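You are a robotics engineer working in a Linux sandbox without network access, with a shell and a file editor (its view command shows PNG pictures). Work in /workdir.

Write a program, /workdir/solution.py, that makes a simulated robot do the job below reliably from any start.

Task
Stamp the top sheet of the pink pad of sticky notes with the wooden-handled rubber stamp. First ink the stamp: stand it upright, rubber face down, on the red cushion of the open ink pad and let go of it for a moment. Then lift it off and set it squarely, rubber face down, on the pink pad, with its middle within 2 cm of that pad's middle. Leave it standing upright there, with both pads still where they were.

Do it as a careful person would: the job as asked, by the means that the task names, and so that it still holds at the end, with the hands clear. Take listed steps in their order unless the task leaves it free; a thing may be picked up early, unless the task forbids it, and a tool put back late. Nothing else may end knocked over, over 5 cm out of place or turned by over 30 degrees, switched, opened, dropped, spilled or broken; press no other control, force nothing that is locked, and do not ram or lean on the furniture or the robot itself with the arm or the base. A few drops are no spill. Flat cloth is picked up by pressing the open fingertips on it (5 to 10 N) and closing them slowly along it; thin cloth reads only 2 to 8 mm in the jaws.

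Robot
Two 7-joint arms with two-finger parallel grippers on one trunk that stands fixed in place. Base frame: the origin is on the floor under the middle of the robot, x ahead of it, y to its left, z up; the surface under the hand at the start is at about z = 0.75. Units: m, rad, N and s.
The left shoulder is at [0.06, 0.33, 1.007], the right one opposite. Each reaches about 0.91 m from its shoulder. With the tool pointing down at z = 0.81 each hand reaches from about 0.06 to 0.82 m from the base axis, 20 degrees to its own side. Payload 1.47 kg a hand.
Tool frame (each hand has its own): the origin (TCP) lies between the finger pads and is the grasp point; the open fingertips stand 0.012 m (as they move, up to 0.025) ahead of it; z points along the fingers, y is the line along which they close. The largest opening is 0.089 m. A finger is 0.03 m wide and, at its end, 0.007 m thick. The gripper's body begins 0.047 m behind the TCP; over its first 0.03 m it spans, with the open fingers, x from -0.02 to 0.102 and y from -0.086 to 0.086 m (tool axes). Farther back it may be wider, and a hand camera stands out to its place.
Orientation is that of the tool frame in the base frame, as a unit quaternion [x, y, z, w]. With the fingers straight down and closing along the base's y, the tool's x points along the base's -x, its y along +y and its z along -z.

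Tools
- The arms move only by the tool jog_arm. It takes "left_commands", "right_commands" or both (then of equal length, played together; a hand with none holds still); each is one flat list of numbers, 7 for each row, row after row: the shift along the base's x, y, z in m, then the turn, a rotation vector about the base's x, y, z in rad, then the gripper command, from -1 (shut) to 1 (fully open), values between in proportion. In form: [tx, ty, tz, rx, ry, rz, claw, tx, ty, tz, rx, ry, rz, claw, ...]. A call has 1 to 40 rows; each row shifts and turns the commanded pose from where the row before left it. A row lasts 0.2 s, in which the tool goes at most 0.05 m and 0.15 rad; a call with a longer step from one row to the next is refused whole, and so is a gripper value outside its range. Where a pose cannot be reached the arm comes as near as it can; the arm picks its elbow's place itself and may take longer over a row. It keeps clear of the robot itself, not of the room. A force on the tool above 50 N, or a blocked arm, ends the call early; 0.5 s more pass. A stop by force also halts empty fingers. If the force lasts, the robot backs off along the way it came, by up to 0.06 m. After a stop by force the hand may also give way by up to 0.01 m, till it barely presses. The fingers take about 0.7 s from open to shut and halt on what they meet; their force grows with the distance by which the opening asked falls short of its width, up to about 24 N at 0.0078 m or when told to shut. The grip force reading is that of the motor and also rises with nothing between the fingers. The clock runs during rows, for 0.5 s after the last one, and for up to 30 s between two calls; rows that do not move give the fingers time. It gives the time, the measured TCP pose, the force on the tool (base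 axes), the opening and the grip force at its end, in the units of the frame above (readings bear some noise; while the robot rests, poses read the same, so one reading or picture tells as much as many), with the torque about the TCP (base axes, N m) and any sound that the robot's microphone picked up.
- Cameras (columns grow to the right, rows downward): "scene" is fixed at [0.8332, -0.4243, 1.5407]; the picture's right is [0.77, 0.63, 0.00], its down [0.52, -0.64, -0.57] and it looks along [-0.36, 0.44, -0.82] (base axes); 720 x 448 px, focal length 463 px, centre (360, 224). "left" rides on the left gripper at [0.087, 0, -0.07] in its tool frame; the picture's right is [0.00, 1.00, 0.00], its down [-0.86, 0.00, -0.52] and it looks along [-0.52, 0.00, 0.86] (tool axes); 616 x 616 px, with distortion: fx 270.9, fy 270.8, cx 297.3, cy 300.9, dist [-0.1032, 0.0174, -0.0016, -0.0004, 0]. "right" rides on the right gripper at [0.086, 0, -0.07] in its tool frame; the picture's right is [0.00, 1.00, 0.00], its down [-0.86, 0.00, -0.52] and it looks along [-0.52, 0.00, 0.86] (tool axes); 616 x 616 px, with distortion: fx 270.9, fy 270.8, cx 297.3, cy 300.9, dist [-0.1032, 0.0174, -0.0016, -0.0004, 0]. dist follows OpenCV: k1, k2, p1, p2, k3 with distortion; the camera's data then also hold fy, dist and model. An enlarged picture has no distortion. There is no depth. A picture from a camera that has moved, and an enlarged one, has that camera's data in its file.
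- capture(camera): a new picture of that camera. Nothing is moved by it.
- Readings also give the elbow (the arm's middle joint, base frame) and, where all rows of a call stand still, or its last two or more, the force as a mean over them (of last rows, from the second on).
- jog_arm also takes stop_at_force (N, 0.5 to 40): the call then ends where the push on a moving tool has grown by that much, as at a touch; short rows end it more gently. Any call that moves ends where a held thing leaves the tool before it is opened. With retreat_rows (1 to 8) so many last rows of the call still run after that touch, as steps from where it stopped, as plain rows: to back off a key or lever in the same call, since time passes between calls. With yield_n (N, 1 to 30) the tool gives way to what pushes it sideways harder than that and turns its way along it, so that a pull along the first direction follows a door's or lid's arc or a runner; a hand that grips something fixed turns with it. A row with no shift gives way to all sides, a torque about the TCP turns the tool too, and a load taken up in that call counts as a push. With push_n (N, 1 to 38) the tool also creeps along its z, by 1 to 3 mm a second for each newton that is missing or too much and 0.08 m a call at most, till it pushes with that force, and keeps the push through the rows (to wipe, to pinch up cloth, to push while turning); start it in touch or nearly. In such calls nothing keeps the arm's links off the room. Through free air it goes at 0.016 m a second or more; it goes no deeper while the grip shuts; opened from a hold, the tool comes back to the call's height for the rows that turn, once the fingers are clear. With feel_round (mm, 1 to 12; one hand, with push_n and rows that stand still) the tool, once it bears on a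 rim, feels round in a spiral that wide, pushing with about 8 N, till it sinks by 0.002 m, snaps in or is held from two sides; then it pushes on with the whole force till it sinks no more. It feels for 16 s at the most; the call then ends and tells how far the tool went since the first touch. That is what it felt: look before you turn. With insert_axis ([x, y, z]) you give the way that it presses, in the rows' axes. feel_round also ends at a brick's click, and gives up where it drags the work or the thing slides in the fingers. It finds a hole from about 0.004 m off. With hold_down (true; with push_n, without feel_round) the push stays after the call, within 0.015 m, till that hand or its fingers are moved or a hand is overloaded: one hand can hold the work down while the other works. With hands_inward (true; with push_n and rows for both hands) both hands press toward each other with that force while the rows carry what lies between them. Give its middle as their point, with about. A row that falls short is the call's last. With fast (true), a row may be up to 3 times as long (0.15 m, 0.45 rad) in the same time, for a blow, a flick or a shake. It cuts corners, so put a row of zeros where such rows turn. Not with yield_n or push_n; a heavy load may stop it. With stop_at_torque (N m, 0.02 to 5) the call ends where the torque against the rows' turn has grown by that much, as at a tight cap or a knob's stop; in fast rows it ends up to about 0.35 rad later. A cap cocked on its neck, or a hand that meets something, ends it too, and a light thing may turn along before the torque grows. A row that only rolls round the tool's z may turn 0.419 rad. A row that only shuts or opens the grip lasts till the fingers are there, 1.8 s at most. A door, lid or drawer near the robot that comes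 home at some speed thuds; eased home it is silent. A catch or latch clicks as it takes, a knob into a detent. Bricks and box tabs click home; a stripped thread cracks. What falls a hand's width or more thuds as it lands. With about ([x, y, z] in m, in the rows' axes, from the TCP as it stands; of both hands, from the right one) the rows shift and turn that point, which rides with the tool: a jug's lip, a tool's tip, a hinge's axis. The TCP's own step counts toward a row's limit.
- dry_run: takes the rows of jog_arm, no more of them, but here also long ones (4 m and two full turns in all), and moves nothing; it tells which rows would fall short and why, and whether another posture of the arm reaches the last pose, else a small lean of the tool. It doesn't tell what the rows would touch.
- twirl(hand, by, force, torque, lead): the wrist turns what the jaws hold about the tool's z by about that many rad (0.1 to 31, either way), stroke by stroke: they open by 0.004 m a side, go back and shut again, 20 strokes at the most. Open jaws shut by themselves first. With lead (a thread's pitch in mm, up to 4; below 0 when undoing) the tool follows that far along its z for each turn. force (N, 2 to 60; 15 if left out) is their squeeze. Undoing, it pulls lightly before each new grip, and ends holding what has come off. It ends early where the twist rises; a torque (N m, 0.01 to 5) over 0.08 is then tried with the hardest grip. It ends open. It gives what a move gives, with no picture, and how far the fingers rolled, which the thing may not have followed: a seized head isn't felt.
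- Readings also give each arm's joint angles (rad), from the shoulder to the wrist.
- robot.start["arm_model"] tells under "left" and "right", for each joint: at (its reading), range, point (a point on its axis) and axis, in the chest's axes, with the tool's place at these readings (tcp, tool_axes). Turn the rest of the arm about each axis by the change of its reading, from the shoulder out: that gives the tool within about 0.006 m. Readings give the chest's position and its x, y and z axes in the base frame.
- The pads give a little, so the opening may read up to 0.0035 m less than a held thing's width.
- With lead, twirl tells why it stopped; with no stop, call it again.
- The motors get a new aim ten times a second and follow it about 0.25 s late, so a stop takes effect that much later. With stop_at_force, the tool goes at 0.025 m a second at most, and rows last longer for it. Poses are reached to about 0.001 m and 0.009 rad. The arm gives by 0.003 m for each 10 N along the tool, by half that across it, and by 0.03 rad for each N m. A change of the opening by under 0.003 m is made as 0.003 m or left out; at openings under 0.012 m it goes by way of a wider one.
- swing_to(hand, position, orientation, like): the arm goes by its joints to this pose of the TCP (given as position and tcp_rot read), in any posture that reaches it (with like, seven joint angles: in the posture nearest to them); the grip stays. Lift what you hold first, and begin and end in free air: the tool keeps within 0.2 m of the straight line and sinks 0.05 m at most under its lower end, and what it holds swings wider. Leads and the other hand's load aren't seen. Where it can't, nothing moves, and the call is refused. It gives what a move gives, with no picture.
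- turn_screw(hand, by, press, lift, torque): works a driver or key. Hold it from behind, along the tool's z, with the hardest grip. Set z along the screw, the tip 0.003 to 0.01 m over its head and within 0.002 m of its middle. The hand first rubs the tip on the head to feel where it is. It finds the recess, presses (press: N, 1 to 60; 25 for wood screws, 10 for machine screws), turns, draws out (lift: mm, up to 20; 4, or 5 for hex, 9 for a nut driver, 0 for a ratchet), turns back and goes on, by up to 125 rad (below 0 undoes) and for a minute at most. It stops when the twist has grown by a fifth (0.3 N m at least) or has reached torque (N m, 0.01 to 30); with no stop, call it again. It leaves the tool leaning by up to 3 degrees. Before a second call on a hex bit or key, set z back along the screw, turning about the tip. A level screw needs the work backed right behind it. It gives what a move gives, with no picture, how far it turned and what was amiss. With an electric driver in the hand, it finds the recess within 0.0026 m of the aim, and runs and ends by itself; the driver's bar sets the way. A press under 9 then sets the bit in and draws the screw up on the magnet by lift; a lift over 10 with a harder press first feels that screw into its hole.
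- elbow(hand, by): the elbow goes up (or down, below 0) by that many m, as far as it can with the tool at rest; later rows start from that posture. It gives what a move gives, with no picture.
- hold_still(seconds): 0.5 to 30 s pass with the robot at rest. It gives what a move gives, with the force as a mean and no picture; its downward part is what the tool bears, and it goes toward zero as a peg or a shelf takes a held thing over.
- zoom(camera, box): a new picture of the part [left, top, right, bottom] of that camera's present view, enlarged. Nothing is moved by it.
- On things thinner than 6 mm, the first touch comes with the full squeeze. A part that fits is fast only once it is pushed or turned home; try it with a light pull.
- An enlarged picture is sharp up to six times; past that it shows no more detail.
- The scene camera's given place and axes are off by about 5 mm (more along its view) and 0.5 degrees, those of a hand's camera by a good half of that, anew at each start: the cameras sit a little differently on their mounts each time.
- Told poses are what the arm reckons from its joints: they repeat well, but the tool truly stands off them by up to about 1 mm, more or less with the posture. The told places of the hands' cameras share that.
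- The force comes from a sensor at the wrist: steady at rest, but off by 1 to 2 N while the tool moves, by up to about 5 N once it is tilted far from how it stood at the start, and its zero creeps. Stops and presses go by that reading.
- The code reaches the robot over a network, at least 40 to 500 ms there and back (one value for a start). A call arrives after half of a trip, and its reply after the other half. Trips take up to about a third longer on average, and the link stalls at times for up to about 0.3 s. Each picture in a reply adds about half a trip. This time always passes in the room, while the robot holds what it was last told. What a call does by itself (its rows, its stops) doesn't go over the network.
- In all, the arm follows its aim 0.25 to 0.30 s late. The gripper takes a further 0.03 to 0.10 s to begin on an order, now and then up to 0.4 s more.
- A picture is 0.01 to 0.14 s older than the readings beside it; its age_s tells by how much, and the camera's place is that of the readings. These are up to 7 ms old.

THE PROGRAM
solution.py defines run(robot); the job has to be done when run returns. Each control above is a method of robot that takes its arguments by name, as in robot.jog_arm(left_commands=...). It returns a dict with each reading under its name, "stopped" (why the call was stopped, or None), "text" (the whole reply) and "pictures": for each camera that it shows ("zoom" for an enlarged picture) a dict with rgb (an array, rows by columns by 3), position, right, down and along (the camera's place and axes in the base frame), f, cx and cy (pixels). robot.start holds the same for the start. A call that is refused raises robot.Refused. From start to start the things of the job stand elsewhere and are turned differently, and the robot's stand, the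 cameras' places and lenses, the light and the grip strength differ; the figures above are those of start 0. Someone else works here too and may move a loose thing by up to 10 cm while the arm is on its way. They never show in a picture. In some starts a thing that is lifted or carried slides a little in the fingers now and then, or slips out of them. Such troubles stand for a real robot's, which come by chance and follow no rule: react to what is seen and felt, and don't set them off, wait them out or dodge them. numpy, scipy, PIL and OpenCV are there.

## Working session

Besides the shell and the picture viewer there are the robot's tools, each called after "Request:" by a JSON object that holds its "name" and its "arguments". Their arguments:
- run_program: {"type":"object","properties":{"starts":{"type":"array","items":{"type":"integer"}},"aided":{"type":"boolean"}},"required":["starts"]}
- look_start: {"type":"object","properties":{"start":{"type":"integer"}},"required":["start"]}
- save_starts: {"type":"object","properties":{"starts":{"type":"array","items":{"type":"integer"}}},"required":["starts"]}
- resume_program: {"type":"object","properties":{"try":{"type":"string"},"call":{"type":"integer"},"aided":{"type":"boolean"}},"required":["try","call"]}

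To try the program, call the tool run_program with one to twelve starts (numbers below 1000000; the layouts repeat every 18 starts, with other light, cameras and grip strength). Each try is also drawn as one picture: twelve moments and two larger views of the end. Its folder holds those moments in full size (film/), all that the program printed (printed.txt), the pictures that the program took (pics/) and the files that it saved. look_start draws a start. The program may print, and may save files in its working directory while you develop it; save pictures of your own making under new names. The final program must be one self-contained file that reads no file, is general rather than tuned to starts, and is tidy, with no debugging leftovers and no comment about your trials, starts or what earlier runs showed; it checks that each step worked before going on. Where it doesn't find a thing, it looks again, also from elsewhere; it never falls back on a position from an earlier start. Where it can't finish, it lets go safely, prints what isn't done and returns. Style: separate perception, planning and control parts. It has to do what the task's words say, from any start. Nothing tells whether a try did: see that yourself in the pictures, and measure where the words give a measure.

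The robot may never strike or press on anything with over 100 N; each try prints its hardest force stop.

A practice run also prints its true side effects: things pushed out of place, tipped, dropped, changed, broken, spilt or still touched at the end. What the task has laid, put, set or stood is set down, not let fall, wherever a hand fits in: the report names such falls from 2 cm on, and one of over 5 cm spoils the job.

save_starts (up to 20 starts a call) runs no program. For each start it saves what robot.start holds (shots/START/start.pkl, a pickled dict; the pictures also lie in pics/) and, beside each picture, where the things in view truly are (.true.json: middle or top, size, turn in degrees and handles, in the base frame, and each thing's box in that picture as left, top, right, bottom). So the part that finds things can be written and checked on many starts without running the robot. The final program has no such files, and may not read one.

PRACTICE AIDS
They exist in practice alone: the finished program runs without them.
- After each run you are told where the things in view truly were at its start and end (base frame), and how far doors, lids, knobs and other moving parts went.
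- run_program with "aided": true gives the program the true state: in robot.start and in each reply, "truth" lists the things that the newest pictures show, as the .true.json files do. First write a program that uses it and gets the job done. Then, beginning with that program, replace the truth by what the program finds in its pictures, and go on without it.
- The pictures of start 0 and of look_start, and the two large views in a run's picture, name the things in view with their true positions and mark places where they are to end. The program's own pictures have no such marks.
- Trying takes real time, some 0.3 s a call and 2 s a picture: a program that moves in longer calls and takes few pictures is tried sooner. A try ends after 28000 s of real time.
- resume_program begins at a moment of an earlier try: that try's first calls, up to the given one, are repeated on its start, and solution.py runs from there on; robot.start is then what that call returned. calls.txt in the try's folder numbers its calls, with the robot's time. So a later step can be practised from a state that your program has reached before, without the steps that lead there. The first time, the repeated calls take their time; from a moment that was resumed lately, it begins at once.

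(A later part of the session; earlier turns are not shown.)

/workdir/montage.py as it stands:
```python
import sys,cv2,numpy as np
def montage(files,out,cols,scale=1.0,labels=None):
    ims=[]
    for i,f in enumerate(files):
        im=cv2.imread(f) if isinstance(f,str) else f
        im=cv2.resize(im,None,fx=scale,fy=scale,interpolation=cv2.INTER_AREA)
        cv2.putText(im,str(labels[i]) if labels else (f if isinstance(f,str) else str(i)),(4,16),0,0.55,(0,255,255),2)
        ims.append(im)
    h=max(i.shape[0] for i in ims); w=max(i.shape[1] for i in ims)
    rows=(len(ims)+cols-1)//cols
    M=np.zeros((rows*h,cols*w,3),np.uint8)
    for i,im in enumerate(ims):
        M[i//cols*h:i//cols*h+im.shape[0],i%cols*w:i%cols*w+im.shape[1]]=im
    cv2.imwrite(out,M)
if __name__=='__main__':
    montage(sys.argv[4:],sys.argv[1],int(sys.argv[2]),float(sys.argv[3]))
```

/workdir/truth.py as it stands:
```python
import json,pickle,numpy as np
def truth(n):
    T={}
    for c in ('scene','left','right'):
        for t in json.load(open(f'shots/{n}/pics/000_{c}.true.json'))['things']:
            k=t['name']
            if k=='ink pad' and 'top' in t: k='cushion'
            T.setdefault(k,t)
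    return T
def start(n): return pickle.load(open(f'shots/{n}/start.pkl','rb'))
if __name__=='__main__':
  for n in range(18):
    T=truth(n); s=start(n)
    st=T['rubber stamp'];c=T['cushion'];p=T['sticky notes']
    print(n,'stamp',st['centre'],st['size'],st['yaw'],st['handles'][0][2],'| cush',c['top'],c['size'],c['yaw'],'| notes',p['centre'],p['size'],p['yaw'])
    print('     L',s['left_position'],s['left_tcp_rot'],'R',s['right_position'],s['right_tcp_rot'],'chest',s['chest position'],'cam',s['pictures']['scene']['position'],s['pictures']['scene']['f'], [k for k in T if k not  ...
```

View /workdir/pics/m.png

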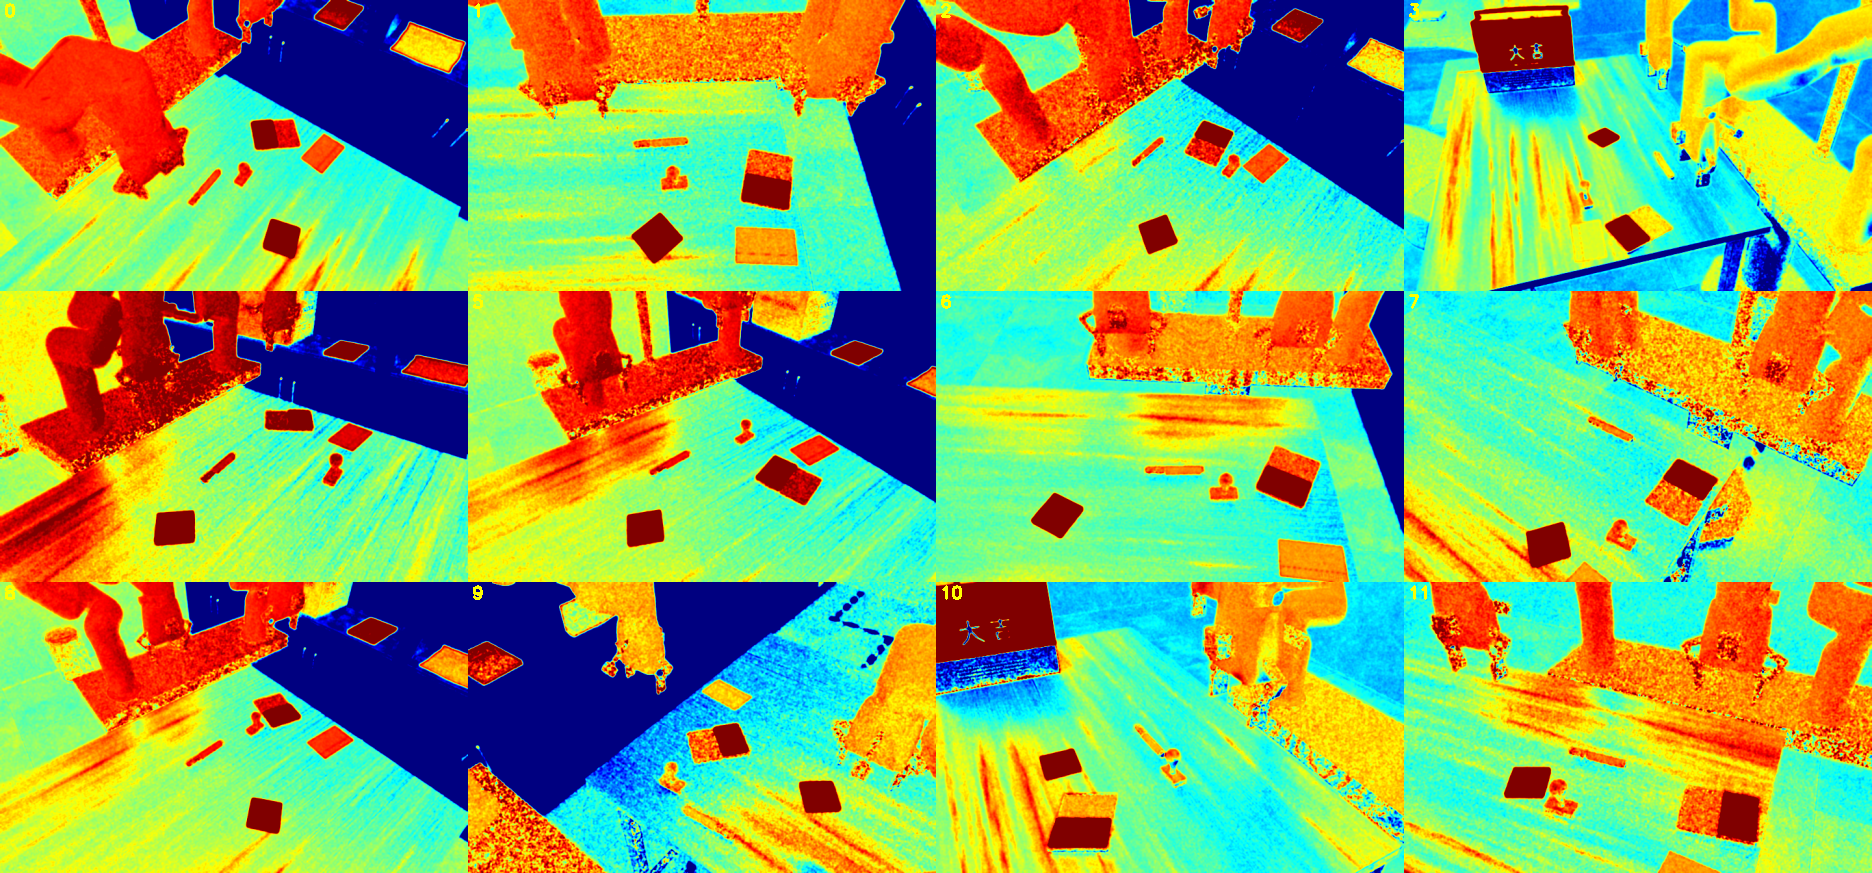

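```bash
cd /workdir; cat > col3.py <<'E'
import cv2,numpy as np,json,sys
from truth import *
from montage import montage
def proj(cam,P):
    d=np.asarray(P)-cam['position']; z=d@cam['along']; x=d@cam['right']/z; y=d@cam['down']/z
    if 'dist' in cam:
        k1,k2,p1,p2,k3=cam['dist']; r=x*x+y*y; g=1+k1*r+k2*r*r
        x,y=x*g+2*p1*x*y+p2*(r+2*x*x), y*g+p1*(r+2*y*y)+2*p2*x*y
    return np.stack([cam['cx']+cam['f']*x,cam['cy']+cam.get('fy',cam['f'])*y],-1)
if __name__=='__main__':
  ims=[]
  for n,c in [(0,'scene'),(3,'scene'),(4,'scene'),(5,'scene'),(9,'scene'),(10,'scene'),(11,'scene'),(6,'scene'),(0,'right'),(9,'left'),(10,'left'),(15,'right')]:
    T=truth(n); s=start(n)
    cam=s['pictures'][c]
    I=cv2.GaussianBlur(cam['rgb'].astype(np.float32),(0,0),0.8)/255
    R,G,B=I[...,0],I[...,1],I[...,2]
    h=(R-G)/np.maximum(R-B,0.02); sat=(R-B)/(R+.01)
    ok=(sat>0.25)&(R>0.15)
    m=np.median(h[ok&(h>0.2)&(h<0.5)&(sat<.65)]); print(n,c,m)
    v=cv2.applyColorMap(np.clip(100+(h-m)*700,0,255).astype(np.uint8),cv2.COLORMAP_JET); v[~ok]=0
    ims.append(v[:448])
  montage(ims,'pics/m.png',4,0.65)
E
python3 col3.py
```

```text
0 scene 0.37285632
3 scene 0.37546742
4 scene 0.40733135
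5 scene 0.3673073
9 scene 0.40248394
10 scene 0.3571681
11 scene 0.3721959
6 scene 0.37395173
0 right 0.40107563
9 left 0.4122788
10 left 0.3319026
15 right 0.3349475
```

View /workdir/pics/m.png

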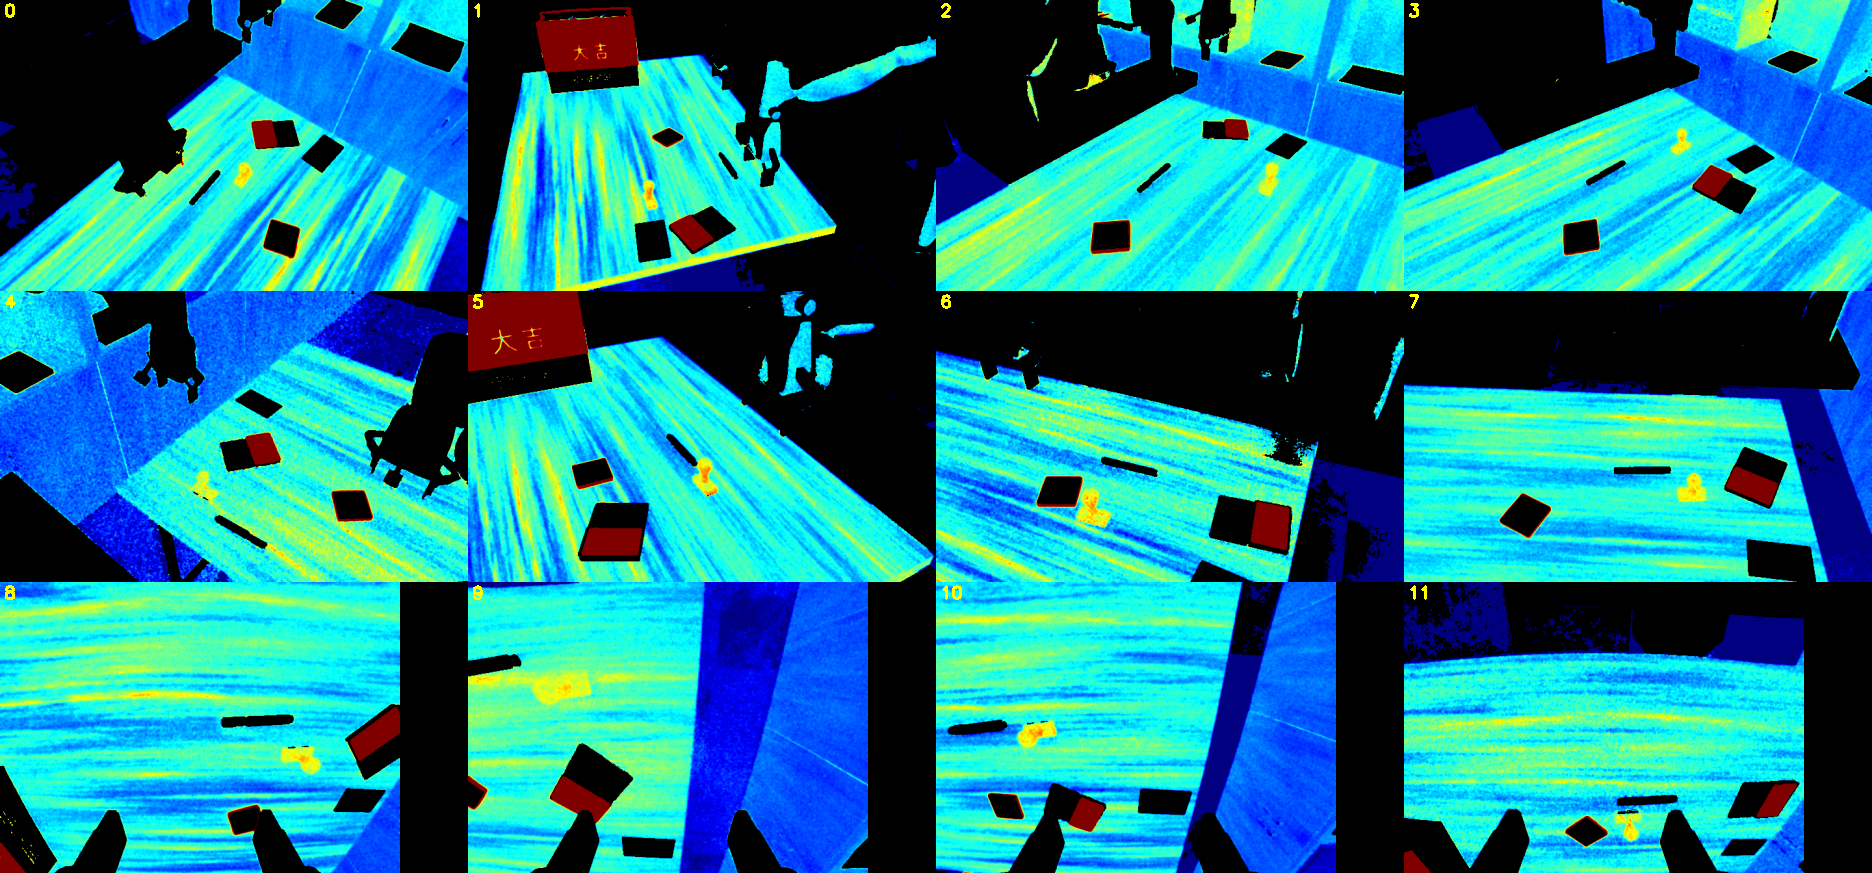

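```bash
cd /workdir; python3 -c "
from truth import *
for n in range(18):
    s=start(n); print(n,s['left_joint angles'],s['right_joint angles'],s['pictures']['right']['f'],s['pictures']['right']['rgb'].shape,s['pictures']['scene']['rgb'].shape)
"
cat > solution.py <<'E'
import numpy as np, pickle
from scipy.spatial.transform import Rotation as Rot
TABLE=0.75; KNOB=0.061
DOWN=Rot.from_quat([0,1,0,0]); UP=np.array([0,0,1.])
def wrap(a,p=2*np.pi): return (a+p/2)%p-p/2
def rz(a): return Rot.from_rotvec([0,0,a])
def tool(h,l): return rz(h)*Rot.from_rotvec([0,-l,0])*DOWN
def heading(R):
    y=R.apply([0,1,0]); return np.arctan2(-y[0],y[1])
class Arm:
    def __init__(s,robot,side):
        s.robot=robot; s.side=side; s.r=robot.start; s.claw=1.0
        m=robot.start['arm_model'][side]; P=np.array(m['point']); 
        s.S=P[0]+robot.start['chest position']
        s.stretch=np.linalg.norm(P[3]-P[0])+np.linalg.norm(P[4]-P[3])
        z=np.array(m['tool_axes'][2]); d=np.array(m['tcp'])-P[4]
        s.len=d@z; s.off=np.linalg.norm(d-s.len*z); s.sense=np.sign(np.array(m['axis'][6])@-z)
    @property
    def p(s): return np.array(s.r[s.side+'_position'])
    @property
    def R(s): return Rot.from_quat(s.r[s.side+'_tcp_rot'])
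    def radial(s,p): return np.arctan2(p[1]-s.S[1],p[0]-s.S[0])
    def wind(s,p,R): return wrap(heading(R)-s.radial(p)-np.pi)
    def wind_now(s):
        j=s.sense*s.r[s.side+'_joint angles'][6]; return j+wrap(s.wind(s.p,s.R)-j)
    def slack(s,p,R):
        z=R.apply(UP); d=p-s.len*z-s.S; a=d@z
        return s.stretch-np.hypot(a,np.linalg.norm(d-a*z)-s.off)
    def rows(s,way,step=0.04,turn=0.13):
        p0,R0,w0=s.p,s.R,s.wind_now(); rows=[]
        for p1,R1 in way:
            w1=s.wind(p1,R1); 
            tw=w1-w0+s.radial(p1)-s.radial(p0)
            sw=(rz(-tw)*R1*R0.inv()).as_rotvec()
            n=int(max(1,np.ceil(np.linalg.norm(p1-p0)/step),np.ceil((abs(tw)+np.linalg.norm(sw))/turn)))
            Rs=[rz(tw*i/n)*Rot.from_rotvec(sw*i/n)*R0 for i in range(n+1)]
            rows+=[[*((p1-p0)/n),*(b*a.inv()).as_rotvec(),s.claw] for a,b in zip(Rs,Rs[1:])]
            p0,R0,w0=p1,R1,w1
        return rows
    def jog(s,rows,**k):
        for i in range(0,len(rows),40):
            s.r=s.robot.jog_arm(**{s.side+'_commands':[float(v) for r in rows[i:i+40] for v in r]},**k)
            if s.r['stopped']: print('   STOP',s.r['stopped']); break
    def go(s,*way,step=0.04,turn=0.13,**k):
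        s.jog(s.rows(way,step,turn),**k)
        print('   t',s.r['time'],'err',(s.p-way[-1][0]).round(4),round((s.R*way[-1][1].inv()).magnitude(),3),'j',s.r[s.side+'_joint angles'],'wind',round(s.wind_now(),2),'open',s.r[s.side+'_opening'],s.r[s.side+'_finger_force'],'F',s.r[s.side+'_contact_force'])
    def dry(s,way):
        rows=s.rows(way,0.15,0.45)
        t=s.robot.dry_run(**{s.side+'_commands':[float(v) for r in rows for v in r]})['text']
        if 'every row' not in t: print('   dry',t[:200])
        return 'every row' in t
    def grip(s,c):
        s.claw=c; s.jog([[0]*6+[c]]); print('   grip',s.r[s.side+'_opening'],s.r[s.side+'_finger_force'])
T={}; LOG=[]
def note(r,tag,arm=None):
    for t in r['truth']:
        T['cushion' if 'top' in t and t['name']=='ink pad' else t['name']]=t
    for c,p in r['pictures'].items():
        LOG.append(dict(tag=tag,cam=p,truth={k:dict(v) for k,v in T.items()},tool=arm and (arm.p,arm.R.as_quat(),arm.r[arm.side+'_opening'])))
    st=T['rubber stamp']
    print(tag,'stamp',st['centre'],st['yaw'],st['tilt'],st['handles'],'rel',arm and (np.array(st['handles'][0])-arm.p).round(3),'cush',T['cushion']['top'],T['cushion']['yaw'],'notes',T['sticky notes']['centre'],T['sticky notes']['yaw'])
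def target(name):
    t=T[name]; return np.array(t['top'] if name=='cushion' else np.array(t['centre'])+[0,0,.005]),np.radians(t['yaw']),np.pi if name=='cushion' else np.pi/2
def plan(arm,name):
    st=T['rubber stamp']; k=np.array(st['handles'][0]); g,gy,per=target(name); g=g+KNOB*UP
    d0=wrap(gy-np.radians(st['yaw']),per); C=[]
    for d in (d0,d0-np.sign(d0)*per):
      for h in np.radians(np.arange(0,360,10)):
        for l in np.radians(np.arange(-35,36,5)):
            A,B=tool(h,l),tool(h+d,l)
            wa,wb=arm.wind(k,A),arm.wind(g,B)
            if max(abs(wa),abs(wb))>2.75 or abs(wb-wa+arm.radial(g)-arm.radial(k)-d)>1: continue
            sl=min(arm.slack(k+0.04*UP,A),arm.slack(g+0.03*UP,B))
            if sl<0.012: continue
            C.append((abs(l-0.17)*2+0.2*abs(d)+0.1*abs(wa-arm.wind_now())+30*max(0,0.05-sl),h,l,d,sl))
    C.sort()
    for c,h,l,d,sl in C[::4][:10]:
        A,B=tool(h,l),tool(h+d,l)
        print(' plan',np.degrees([h,l,d]).round(),round(sl,3))
        if arm.dry([(k-0.08*A.apply(UP),A),(k,A),(k+0.04*UP,A),(g+0.026*UP,B),(g,B),(g-0.08*B.apply(UP),B)]): return A,d
def look(robot,arm,tag):
    note(robot.capture(camera=arm.side),tag,arm)
def transfer(robot,arm,name):
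    for attempt in range(3):
        A,d=plan(arm,name); k=np.array(T['rubber stamp']['handles'][0])
        arm.go((k-0.08*A.apply(UP),A)); look(robot,arm,'above')
        if np.linalg.norm(np.array(T['rubber stamp']['handles'][0])-k)>0.005: continue
        arm.go((k,A),step=0.02); look(robot,arm,'around')
        if np.linalg.norm(np.array(T['rubber stamp']['handles'][0])-k)>0.005:
            arm.go((k-0.08*A.apply(UP),A)); continue
        arm.grip(-1)
        arm.go((np.r_[k[:2],TABLE+KNOB+0.04],A),step=0.015); look(robot,arm,'lifted')
        for i in range(3):
            if arm.r[arm.side+'_opening']<0.02: break
            g,gy,per=target(name); st=T['rubber stamp']
            d=d+wrap(gy-np.radians(st['yaw'])-d,per); B=rz(d)*arm.R; d=0
            e=np.r_[g[:2],TABLE+KNOB+0.04]
            if np.linalg.norm(e-arm.p)<0.004: break
            arm.go((e,B),step=0.025,turn=0.1); look(robot,arm,'hover')
        if arm.r[arm.side+'_opening']<0.02:
            print('LOST'); arm.grip(1); arm.go((arm.p+0.08*UP,arm.R)); look(robot,arm,'lost'); note(robot.capture(camera='scene'),'lost',arm)
            if T['rubber stamp']['tilt']>10: return False
            continue
        arm.go((g+(KNOB-0.01)*UP,B),step=0.005,stop_at_force=3); look(robot,arm,'touch')
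        arm.go((arm.p-0.002*UP,B)); arm.grip(1)
        arm.go((arm.p-0.08*B.apply(UP),B),step=0.02); look(robot,arm,'released')
        return True
def run(robot):
    note(robot.start,'start')
    L,R=Arm(robot,'left'),Arm(robot,'right')
    L.jog([[*((np.array([0.36,0.28,1.06])-L.p)/10),0,0,0,1]]*10); print(L.p,L.r['left_elbow'])
    try:
        transfer(robot,R,'cushion') and transfer(robot,R,'sticky notes')
        note(robot.capture(camera='scene'),'end',R)
    finally:
        pickle.dump(LOG,open('log.pkl','wb'))
E
```

```text
0 [0.686, -0.286, -0.253, 2.073, -0.072, 1.346, -2.683] [-1.374, 0.463, 1.702, 1.906, -0.471, 1.33, -2.676] 270.9 (616, 616, 3) (448, 720, 3)
1 [1.798, -0.545, -1.29, 2.03, -0.539, 1.318, -2.44] [1.367, -0.41, -1.052, 2.187, -0.382, 1.194, -2.642] 270.9 (616, 616, 3) (448, 720, 3)
2 [0.717, -0.122, -0.201, 1.988, -0.026, 1.276, -2.616] [1.41, -0.546, -0.822, 2.101, -0.394, 1.443, -2.423] 270.9 (616, 616, 3) (448, 720, 3)
3 [1.422, -0.325, -1.089, 2.149, -0.312, 1.164, -2.66] [1.436, -0.438, -0.892, 2.182, -0.354, 1.265, -2.436] 270.9 (616, 616, 3) (448, 720, 3)
4 [0.461, -0.089, 0.045, 2.112, 0.003, 1.121, -2.637] [-1.321, -0.855, 0.998, 2.346, 0.702, 1.403, 2.475] 270.9 (616, 616, 3) (448, 720, 3)
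5 [0.71, -0.155, 0.0, 1.95, 0.0, 1.347, -2.431] [-1.0, -0.433, 0.738, 2.262, 0.304, 1.222, 2.724] 270.9 (616, 616, 3) (448, 720, 3)
6 [0.471, 0.017, 0.124, 1.915, 0.0, 1.208, -2.546] [1.545, -0.628, -1.101, 2.047, -0.562, 1.438, -2.524] 270.9 (616, 616, 3) (448, 720, 3)
7 [0.621, -0.49, -0.295, 2.251, -0.14, 1.363, -2.754] [0.464, -0.07, 0.066, 2.002, 0.007, 1.208, -2.613] 270.9 (616, 616, 3) (448, 720, 3)
8 [0.48, 0.0, 0.108, 1.887, 0.0, 1.255, -2.553] [0.988, -0.846, -0.483, 2.581, -0.365, 1.361, -2.409] 270.9 (616, 616, 3) (448, 720, 3)
9 [0.3, -0.021, 0.101, 2.094, 0.003, 1.068, -2.74] [1.747, -0.653, -1.539, 1.967, -0.688, 1.278, -2.693] 270.9 (616, 616, 3) (448, 720, 3)
10 [0.159, 0.276, 0.511, 1.534, -0.136, 1.367, -2.461] [1.285, -0.744, -0.738, 2.211, -0.475, 1.531, -2.424] 270.9 (616, 616, 3) (448, 720, 3)
11 [0.702, -0.138, -0.211, 2.129, -0.031, 1.147, -2.637] [1.841, -0.613, -1.515, 1.888, -0.634, 1.342, -2.641] 270.9 (616, 616, 3) (448, 720, 3)
12 [0.101, 0.162, 0.251, 1.874, -0.045, 1.112, -2.773] [1.976, -0.735, -1.592, 1.836, -0.756, 1.36, -2.569] 270.9 (616, 616, 3) (448, 720, 3)
13 [0.716, -0.133, -0.204, 1.979, -0.028, 1.293, -2.62] [1.48, -0.538, -1.285, 2.128, -0.546, 1.234, -2.705] 270.9 (616, 616, 3) (448, 720, 3)
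14 [0.703, -0.112, -0.204, 2.135, -0.026, 1.117, -2.632] [1.311, -0.696, -0.754, 2.189, -0.457, 1.506, -2.426] 270.9 (616, 616, 3) (448, 720, 3)
15 [0.6, 0.332, 0.115, 1.669, -0.042, 1.141, -2.416] [-1.04, -0.778, 0.625, 2.468, 0.433, 1.368, 2.484] 270.9 (616, 616, 3) (448, 720, 3)
16 [2.129, -0.649, -1.751, 1.792, -0.668, 1.286, -2.59] [0.819, -0.145, -0.33, 2.15, -0.051, 1.129, -2.625] 270.9 (616, 616, 3) (448, 720, 3)
17 [0.756, -0.164, -0.262, 2.063, -0.045, 1.237, -2.63] [1.419, -0.346, -1.196, 2.077, -0.344, 1.216, -2.775] 270.9 (616, 616, 3) (448, 720, 3)
```

Request:
{"name": "run_program", "arguments": {"starts": [0,3,14], "aided": true}}

```text
start 0: the program ran to its end; ended at 35 s after 34 calls; force stops 0; side effects: none; picture: runs/003_start0/film.png
truly, at the start (base frame, m): rubber stamp middle [0.581, -0.066, 0.789], turned -85.0 degrees; ink pad top [0.535, 0.1, 0.764], turned -45.0 degrees; sticky notes middle [0.769, -0.144, 0.755], turned -160.0 degrees; marker pen middle [0.515, -0.162, 0.759], turned -86.0 degrees; ink pad middle [0.561, 0.126, 0.758], turned -45.0 degrees; order card middle [0.718, 0.165, 0.75], its own corners [[0.685, 0.231, 0.75], [0.676, 0.104, 0.75], [0.751, 0.099, 0.75], [0.76, 0.226, 0.75]], 100% lying open
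truly, at the end (base frame, m): rubber stamp middle [0.769, -0.145, 0.799], turned -70.0 degrees; ink pad top [0.535, 0.1, 0.764], turned -45.0 degrees; sticky notes middle [0.769, -0.144, 0.755], turned -160.0 degrees; marker pen middle [0.515, -0.162, 0.759], turned -86.0 degrees; order card middle [0.718, 0.165, 0.75], its own corners [[0.685, 0.231, 0.75], [0.676, 0.104, 0.75], [0.751, 0.099, 0.75], [0.76, 0.226, 0.75]], 100% lying open; ink pad middle [0.561, 0.126, 0.758], turned -45.0 degrees
3] -45.0 0 [[0.535, 0.101, 0.825]] rel [ 0.014  0.004 -0.077] cush [0.535, 0.1, 0.764] -45.0 notes [0.769, -0.144, 0.755] -160.0
 plan [ 10.  20. -25.] 0.058
   t 20.0 err [ 0.     -0.0002  0.0002] 0.007 j [-0.026, 0.644, 1.031, 1.768, -0.986, 0.951, -1.902] wind 2.56 open 0.0886 0.1 F [-0.2, 0.2, -0.4]
above stamp [0.535, 0.101, 0.803] -45.0 0 [[0.535, 0.101, 0.825]] rel [ 0.027  0.005 -0.075] cush [0.535, 0.1, 0.764] -45.0 notes [0.769, -0.144, 0.755] -160.0
   t 21.8 err [-0.0003  0.0003 -0.0004] 0.003 j [0.063, 0.812, 0.904, 1.703, -1.141, 0.869, -1.84] wind 2.58 open 0.0886 0.1 F [0.0, 0.2, -0.3]
around stamp [0.535, 0.101, 0.803] -45.0 0 [[0.535, 0.101, 0.825]] rel [ 0. -0.  0.] cush [0.535, 0.1, 0.764] -45.0 notes [0.769, -0.144, 0.755] -160.0
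   grip 0.0311 24.0
   t 24.3 err [0.0001 0.     0.0007] 0.003 j [0.044, 0.768, 0.937, 1.7, -1.094, 0.904, -1.874] wind 2.58 open 0.0311 24.0 F [-0.4, 0.2, -0.9]
lifted stamp [0.535, 0.102, 0.83] -45.0 0 [[0.534, 0.102, 0.852]] rel [-0.001  0.001  0.   ] cush [0.535, 0.1, 0.764] -45.0 notes [0.769, -0.144, 0.755] -160.0
   t 27.9 err [-0.001   0.0014 -0.0008] 0.008 j [-0.141, 0.983, 0.754, 1.206, -0.991, 0.988, -2.105] wind 2.62 open 0.0311 24.6 F [-0.2, 0.4, -1.0]
hover stamp [0.768, -0.144, 0.828] -70.0 1 [[0.768, -0.144, 0.85]] rel [ 0.    -0.001 -0.   ] cush [0.535, 0.1, 0.764] -45.0 notes [0.769, -0.144, 0.755] -160.0
   STOP stopped in row 8 (right hand): the force on the tool changed by as much as was asked; the commanded pose now lies on the row's line, as far along as the tool got
   t 30.3 err [ 0.0003 -0.0004  0.0095] 0.0 j [-0.15, 1.035, 0.759, 1.213, -1.047, 0.955, -2.073] wind 2.62 open 0.0311 23.8 F [0.0, 0.8, -0.3]
touch stamp [0.769, -0.145, 0.799] -70.0 0 [[0.769, -0.145, 0.821]] rel [-0.    -0.001  0.   ] cush [0.535, 0.1, 0.764] -45.0 notes [0.769, -0.144, 0.755] -160.0
   t 31.4 err [0.0001 0.0001 0.0019] 0.002 j [-0.15, 1.035, 0.757, 1.211, -1.047, 0.955, -2.073] wind 2.62 open 0.0311 24.0 F [-1.1, 0.4, 2.0]
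   grip 0.0889 0.0
   t 34.5 err [-0.     -0.0001 -0.    ] 0.006 j [-0.202, 0.859, 0.819, 1.332, -0.97, 1.019, -2.072] wind 2.6 open 0.0889 0.0 F [-0.2, 0.0, -0.6]
released stamp [0.769, -0.145, 0.799] -70.0 0 [[0.769, -0.145, 0.821]] rel [ 0.027 -0.008 -0.072] cush [0.535, 0.1, 0.764] -45.0 notes [0.769, -0.144, 0.755] -160.0
end stamp [0.769, -0.145, 0.799] -70.0 0 [[0.769, -0.145, 0.821]] rel [ 0.027 -0.008 -0.072] cush [0.535, 0.1, 0.764] -45.0 notes [0.769, -0.144, 0.755] -160.0

start 3: the program ran to its end; ended at 35 s after 34 calls; force stops 0; side effects: none; picture: runs/003_start3/film.png
truly, at the start (base frame, m): rubber stamp middle [0.698, 0.026, 0.789], turned -85.0 degrees; ink pad top [0.619, 0.178, 0.764], turned 110.0 degrees; sticky notes middle [0.579, -0.282, 0.755], turned 118.0 degrees; ink pad middle [0.585, 0.166, 0.758], turned 110.0 degrees; marker pen middle [0.432, -0.07, 0.759], turned -86.0 degrees; order card middle [0.718, 0.165, 0.75], its own corners [[0.685, 0.231, 0.75], [0.676, 0.104, 0.75], [0.751, 0.099, 0.75], [0.76, 0.226, 0.75]], 100% lying open
truly, at the end (base frame, m): rubber stamp middle [0.579, -0.282, 0.799], turned -152.0 degrees; ink pad top [0.619, 0.178, 0.764], turned 110.0 degrees; sticky notes middle [0.579, -0.282, 0.755], turned 118.0 degrees; marker pen middle [0.432, -0.07, 0.759], turned -86.0 degrees; ink pad middle [0.585, 0.166, 0.758], turned 110.0 degrees
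.179, 0.803] -70.0 0 [[0.619, 0.179, 0.825]] rel [ 0.032  0.009 -0.07 ] cush [0.619, 0.178, 0.764] 110.0 notes [0.579, -0.282, 0.755] 118.0
 plan [ 10.  25. -82.] 0.047
   t 19.4 err [-0.0003  0.0008  0.0005] 0.009 j [1.325, 0.873, -0.749, 1.323, 0.379, 0.775, -2.662] wind 2.55 open 0.0887 0.1 F [0.1, -0.3, 0.0]
above stamp [0.619, 0.179, 0.803] -70.0 0 [[0.619, 0.179, 0.825]] rel [ 0.034  0.005 -0.073] cush [0.619, 0.178, 0.764] 110.0 notes [0.579, -0.282, 0.755] 118.0
   t 21.3 err [ 0.0006  0.     -0.0004] 0.008 j [1.18, 1.047, -0.642, 1.178, 0.408, 0.703, -2.665] wind 2.58 open 0.0887 0.0 F [-0.1, 0.1, 0.5]
around stamp [0.619, 0.179, 0.803] -70.0 0 [[0.619, 0.179, 0.825]] rel [-0.001  0.     0.   ] cush [0.619, 0.178, 0.764] 110.0 notes [0.579, -0.282, 0.755] 118.0
   grip 0.0309 28.2
   t 23.7 err [0.0004 0.0005 0.0003] 0.009 j [1.199, 1.021, -0.682, 1.159, 0.414, 0.761, -2.683] wind 2.58 open 0.0309 27.9 F [0.1, 0.1, -0.9]
lifted stamp [0.62, 0.179, 0.83] -70.0 1 [[0.62, 0.18, 0.852]] rel [0.001 0.001 0.001] cush [0.619, 0.178, 0.764] 110.0 notes [0.579, -0.282, 0.755] 118.0
   t 28.4 err [ 0.0001 -0.0006  0.0005] 0.008 j [1.374, 0.813, -1.267, 2.049, 0.461, 0.806, -1.969] wind 1.79 open 0.0309 28.0 F [0.1, 0.1, -1.0]
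hover stamp [0.579, -0.283, 0.83] -152.0 1 [[0.579, -0.283, 0.852]] rel [-0. -0.  0.] cush [0.619, 0.178, 0.764] 110.0 notes [0.579, -0.282, 0.755] 118.0
   STOP stopped in row 9 (right hand): the force on the tool changed by as much as was asked; the commanded pose now lies on the row's line, as far along as the tool got
   t 30.9 err [0.0009 0.001  0.0099] 0.002 j [1.332, 0.857, -1.197, 2.053, 0.508, 0.752, -1.974] wind 1.79 open 0.0309 28.4 F [-0.2, 0.3, 0.4]
touch stamp [0.58, -0.281, 0.799] -152.0 1 [[0.58, -0.281, 0.821]] rel [0. 0. 0.] cush [0.619, 0.178, 0.764] 110.0 notes [0.579, -0.282, 0.755] 118.0
   t 31.9 err [-0.0005 -0.0006  0.0017] 0.006 j [1.333, 0.853, -1.197, 2.061, 0.511, 0.742, -1.974] wind 1.79 open 0.0309 28.0 F [0.6, 0.6, 2.9]
   grip 0.0887 0.0
   t 34.7 err [-0.0005 -0.0002  0.001 ] 0.004 j [1.492, 0.785, -1.367, 2.007, 0.41, 0.935, -1.908] wind 1.72 open 0.0887 0.1 F [0.0, -0.1, -0.1]
released stamp [0.579, -0.282, 0.799] -152.0 0 [[0.579, -0.282, 0.821]] rel [ 0.01  -0.033 -0.071] cush [0.619, 0.178, 0.764] 110.0 notes [0.579, -0.282, 0.755] 118.0
end stamp [0.579, -0.282, 0.799] -152.0 0 [[0.579, -0.282, 0.821]] rel [ 0.01  -0.033 -0.071] cush [0.619, 0.178, 0.764] 110.0 notes [0.579, -0.282, 0.755] 118.0

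start 14: the program ran to its end; ended at 49 s after 34 calls; force stops 0; side effects: none; picture: runs/003_start14/film.png
truly, at the start (base frame, m): rubber stamp middle [0.668, -0.13, 0.789], turned -85.0 degrees; ink pad top [0.612, 0.13, 0.764], turned 36.0 degrees; sticky notes middle [0.82, -0.125, 0.755], turned -72.0 degrees; ink pad middle [0.59, 0.159, 0.758], turned 36.0 degrees; marker pen middle [0.565, -0.162, 0.759], turned -86.0 degrees; order card middle [0.768, 0.165, 0.75], its own corners [[0.735, 0.231, 0.75], [0.726, 0.104, 0.75], [0.801, 0.099, 0.75], [0.81, 0.226, 0.75]], 100% lying open
truly, at the end (base frame, m): rubber stamp middle [0.821, -0.127, 0.799], turned -162.0 degrees; ink pad top [0.612, 0.13, 0.764], turned 36.0 degrees; sticky notes middle [0.82, -0.125, 0.755], turned -72.0 degrees; marker pen middle [0.565, -0.162, 0.759], turned -86.0 degrees; order card middle [0.768, 0.165, 0.75], its own corners [[0.735, 0.231, 0.75], [0.726, 0.104, 0.75], [0.801, 0.099, 0.75], [0.81, 0.226, 0.75]], 100% lying open; ink pad middle [0.59, 0.159, 0.758], turned 36.0 degrees
 0.803] -144.0 0 [[0.613, 0.13, 0.825]] rel [ 0.008  0.02  -0.075] cush [0.612, 0.13, 0.764] 36.0 notes [0.82, -0.125, 0.755] -72.0
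 plan [ 70.  35. -18.] 0.039
   t 30.2 err [0.0002 0.0003 0.0004] 0.005 j [1.272, 0.719, -0.876, 1.679, 1.346, 0.843, 1.67] wind -2.58 open 0.0888 0.1 F [-0.1, -0.6, 0.1]
above stamp [0.613, 0.13, 0.803] -144.0 0 [[0.613, 0.13, 0.825]] rel [ 0.015  0.043 -0.066] cush [0.612, 0.13, 0.764] 36.0 notes [0.82, -0.125, 0.755] -72.0
   t 32.5 err [0.0009 0.0004 0.    ] 0.004 j [1.178, 0.918, -0.756, 1.496, 1.435, 0.789, 1.689] wind -2.62 open 0.0888 0.1 F [0.0, -0.7, 0.2]
around stamp [0.613, 0.13, 0.803] -144.0 0 [[0.613, 0.13, 0.825]] rel [-0.001 -0.     0.   ] cush [0.612, 0.13, 0.764] 36.0 notes [0.82, -0.125, 0.755] -72.0
   grip 0.0304 27.5
   t 35.8 err [-0.0011  0.0001 -0.0002] 0.004 j [1.21, 0.885, -0.805, 1.508, 1.405, 0.824, 1.724] wind -2.62 open 0.0304 28.4 F [-0.2, -0.4, -0.1]
lifted stamp [0.613, 0.13, 0.829] -144.0 0 [[0.613, 0.13, 0.851]] rel [ 0.001 -0.     0.   ] cush [0.612, 0.13, 0.764] 36.0 notes [0.82, -0.125, 0.755] -72.0
   t 39.9 err [ 0.0007  0.002  -0.0005] 0.01 j [0.571, 1.157, -0.833, 0.998, 1.417, 1.025, 1.831] wind -2.5 open 0.0304 27.4 F [-1.1, -0.6, -0.9]
hover stamp [0.822, -0.126, 0.828] -162.0 0 [[0.822, -0.127, 0.85]] rel [ 0.001 -0.004 -0.001] cush [0.612, 0.13, 0.764] 36.0 notes [0.82, -0.125, 0.755] -72.0
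   STOP stopped in row 8 (right hand): the force on the tool changed by as much as was asked; the commanded pose now lies on the row's line, as far along as the tool got
   t 42.8 err [ 0.0014 -0.0009  0.0099] 0.006 j [0.555, 1.196, -0.798, 0.995, 1.428, 0.988, 1.799] wind -2.5 open 0.0304 28.0 F [0.0, -0.4, 0.2]
touch stamp [0.822, -0.127, 0.799] -162.0 0 [[0.822, -0.127, 0.821]] rel [ 0.001 -0.001  0.   ] cush [0.612, 0.13, 0.764] 36.0 notes [0.82, -0.125, 0.755] -72.0
   t 44.3 err [-0.0005 -0.0004  0.0019] 0.006 j [0.559, 1.192, -0.798, 1.002, 1.429, 0.984, 1.794] wind -2.5 open 0.0304 27.8 F [0.5, -0.7, 2.6]
   grip 0.0888 0.1
   t 47.5 err [-0.0007 -0.0005 -0.0001] 0.003 j [0.621, 0.969, -0.833, 1.253, 1.37, 1.031, 1.714] wind -2.46 open 0.0888 0.0 F [-0.2, -0.6, -0.5]
released stamp [0.821, -0.127, 0.799] -162.0 0 [[0.821, -0.127, 0.821]] rel [ 0.029  0.036 -0.063] cush [0.612, 0.13, 0.764] 36.0 notes [0.82, -0.125, 0.755] -72.0
end stamp [0.821, -0.127, 0.799] -162.0 0 [[0.821, -0.127, 0.821]] rel [ 0.029  0.036 -0.063] cush [0.612, 0.13, 0.764] 36.0 notes [0.82, -0.125, 0.755] -72.0
```

```bash
cd /workdir; python3 - <<'E'
s=open('solution.py').read()
s=s.replace("TABLE=0.75;","import builtins\n_f=None\ndef print(*a):\n    global _f\n    _f=_f or open('log.txt','w'); builtins.print(*a,file=_f,flush=True)\nTABLE=0.75;",1)
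open('solution.py','w').write(s)
E
cp solution.py proto.py; ls runs/003_start0
```

```text
calls.txt
film
film.png
log.pkl
pics
printed.txt
solution.py
```

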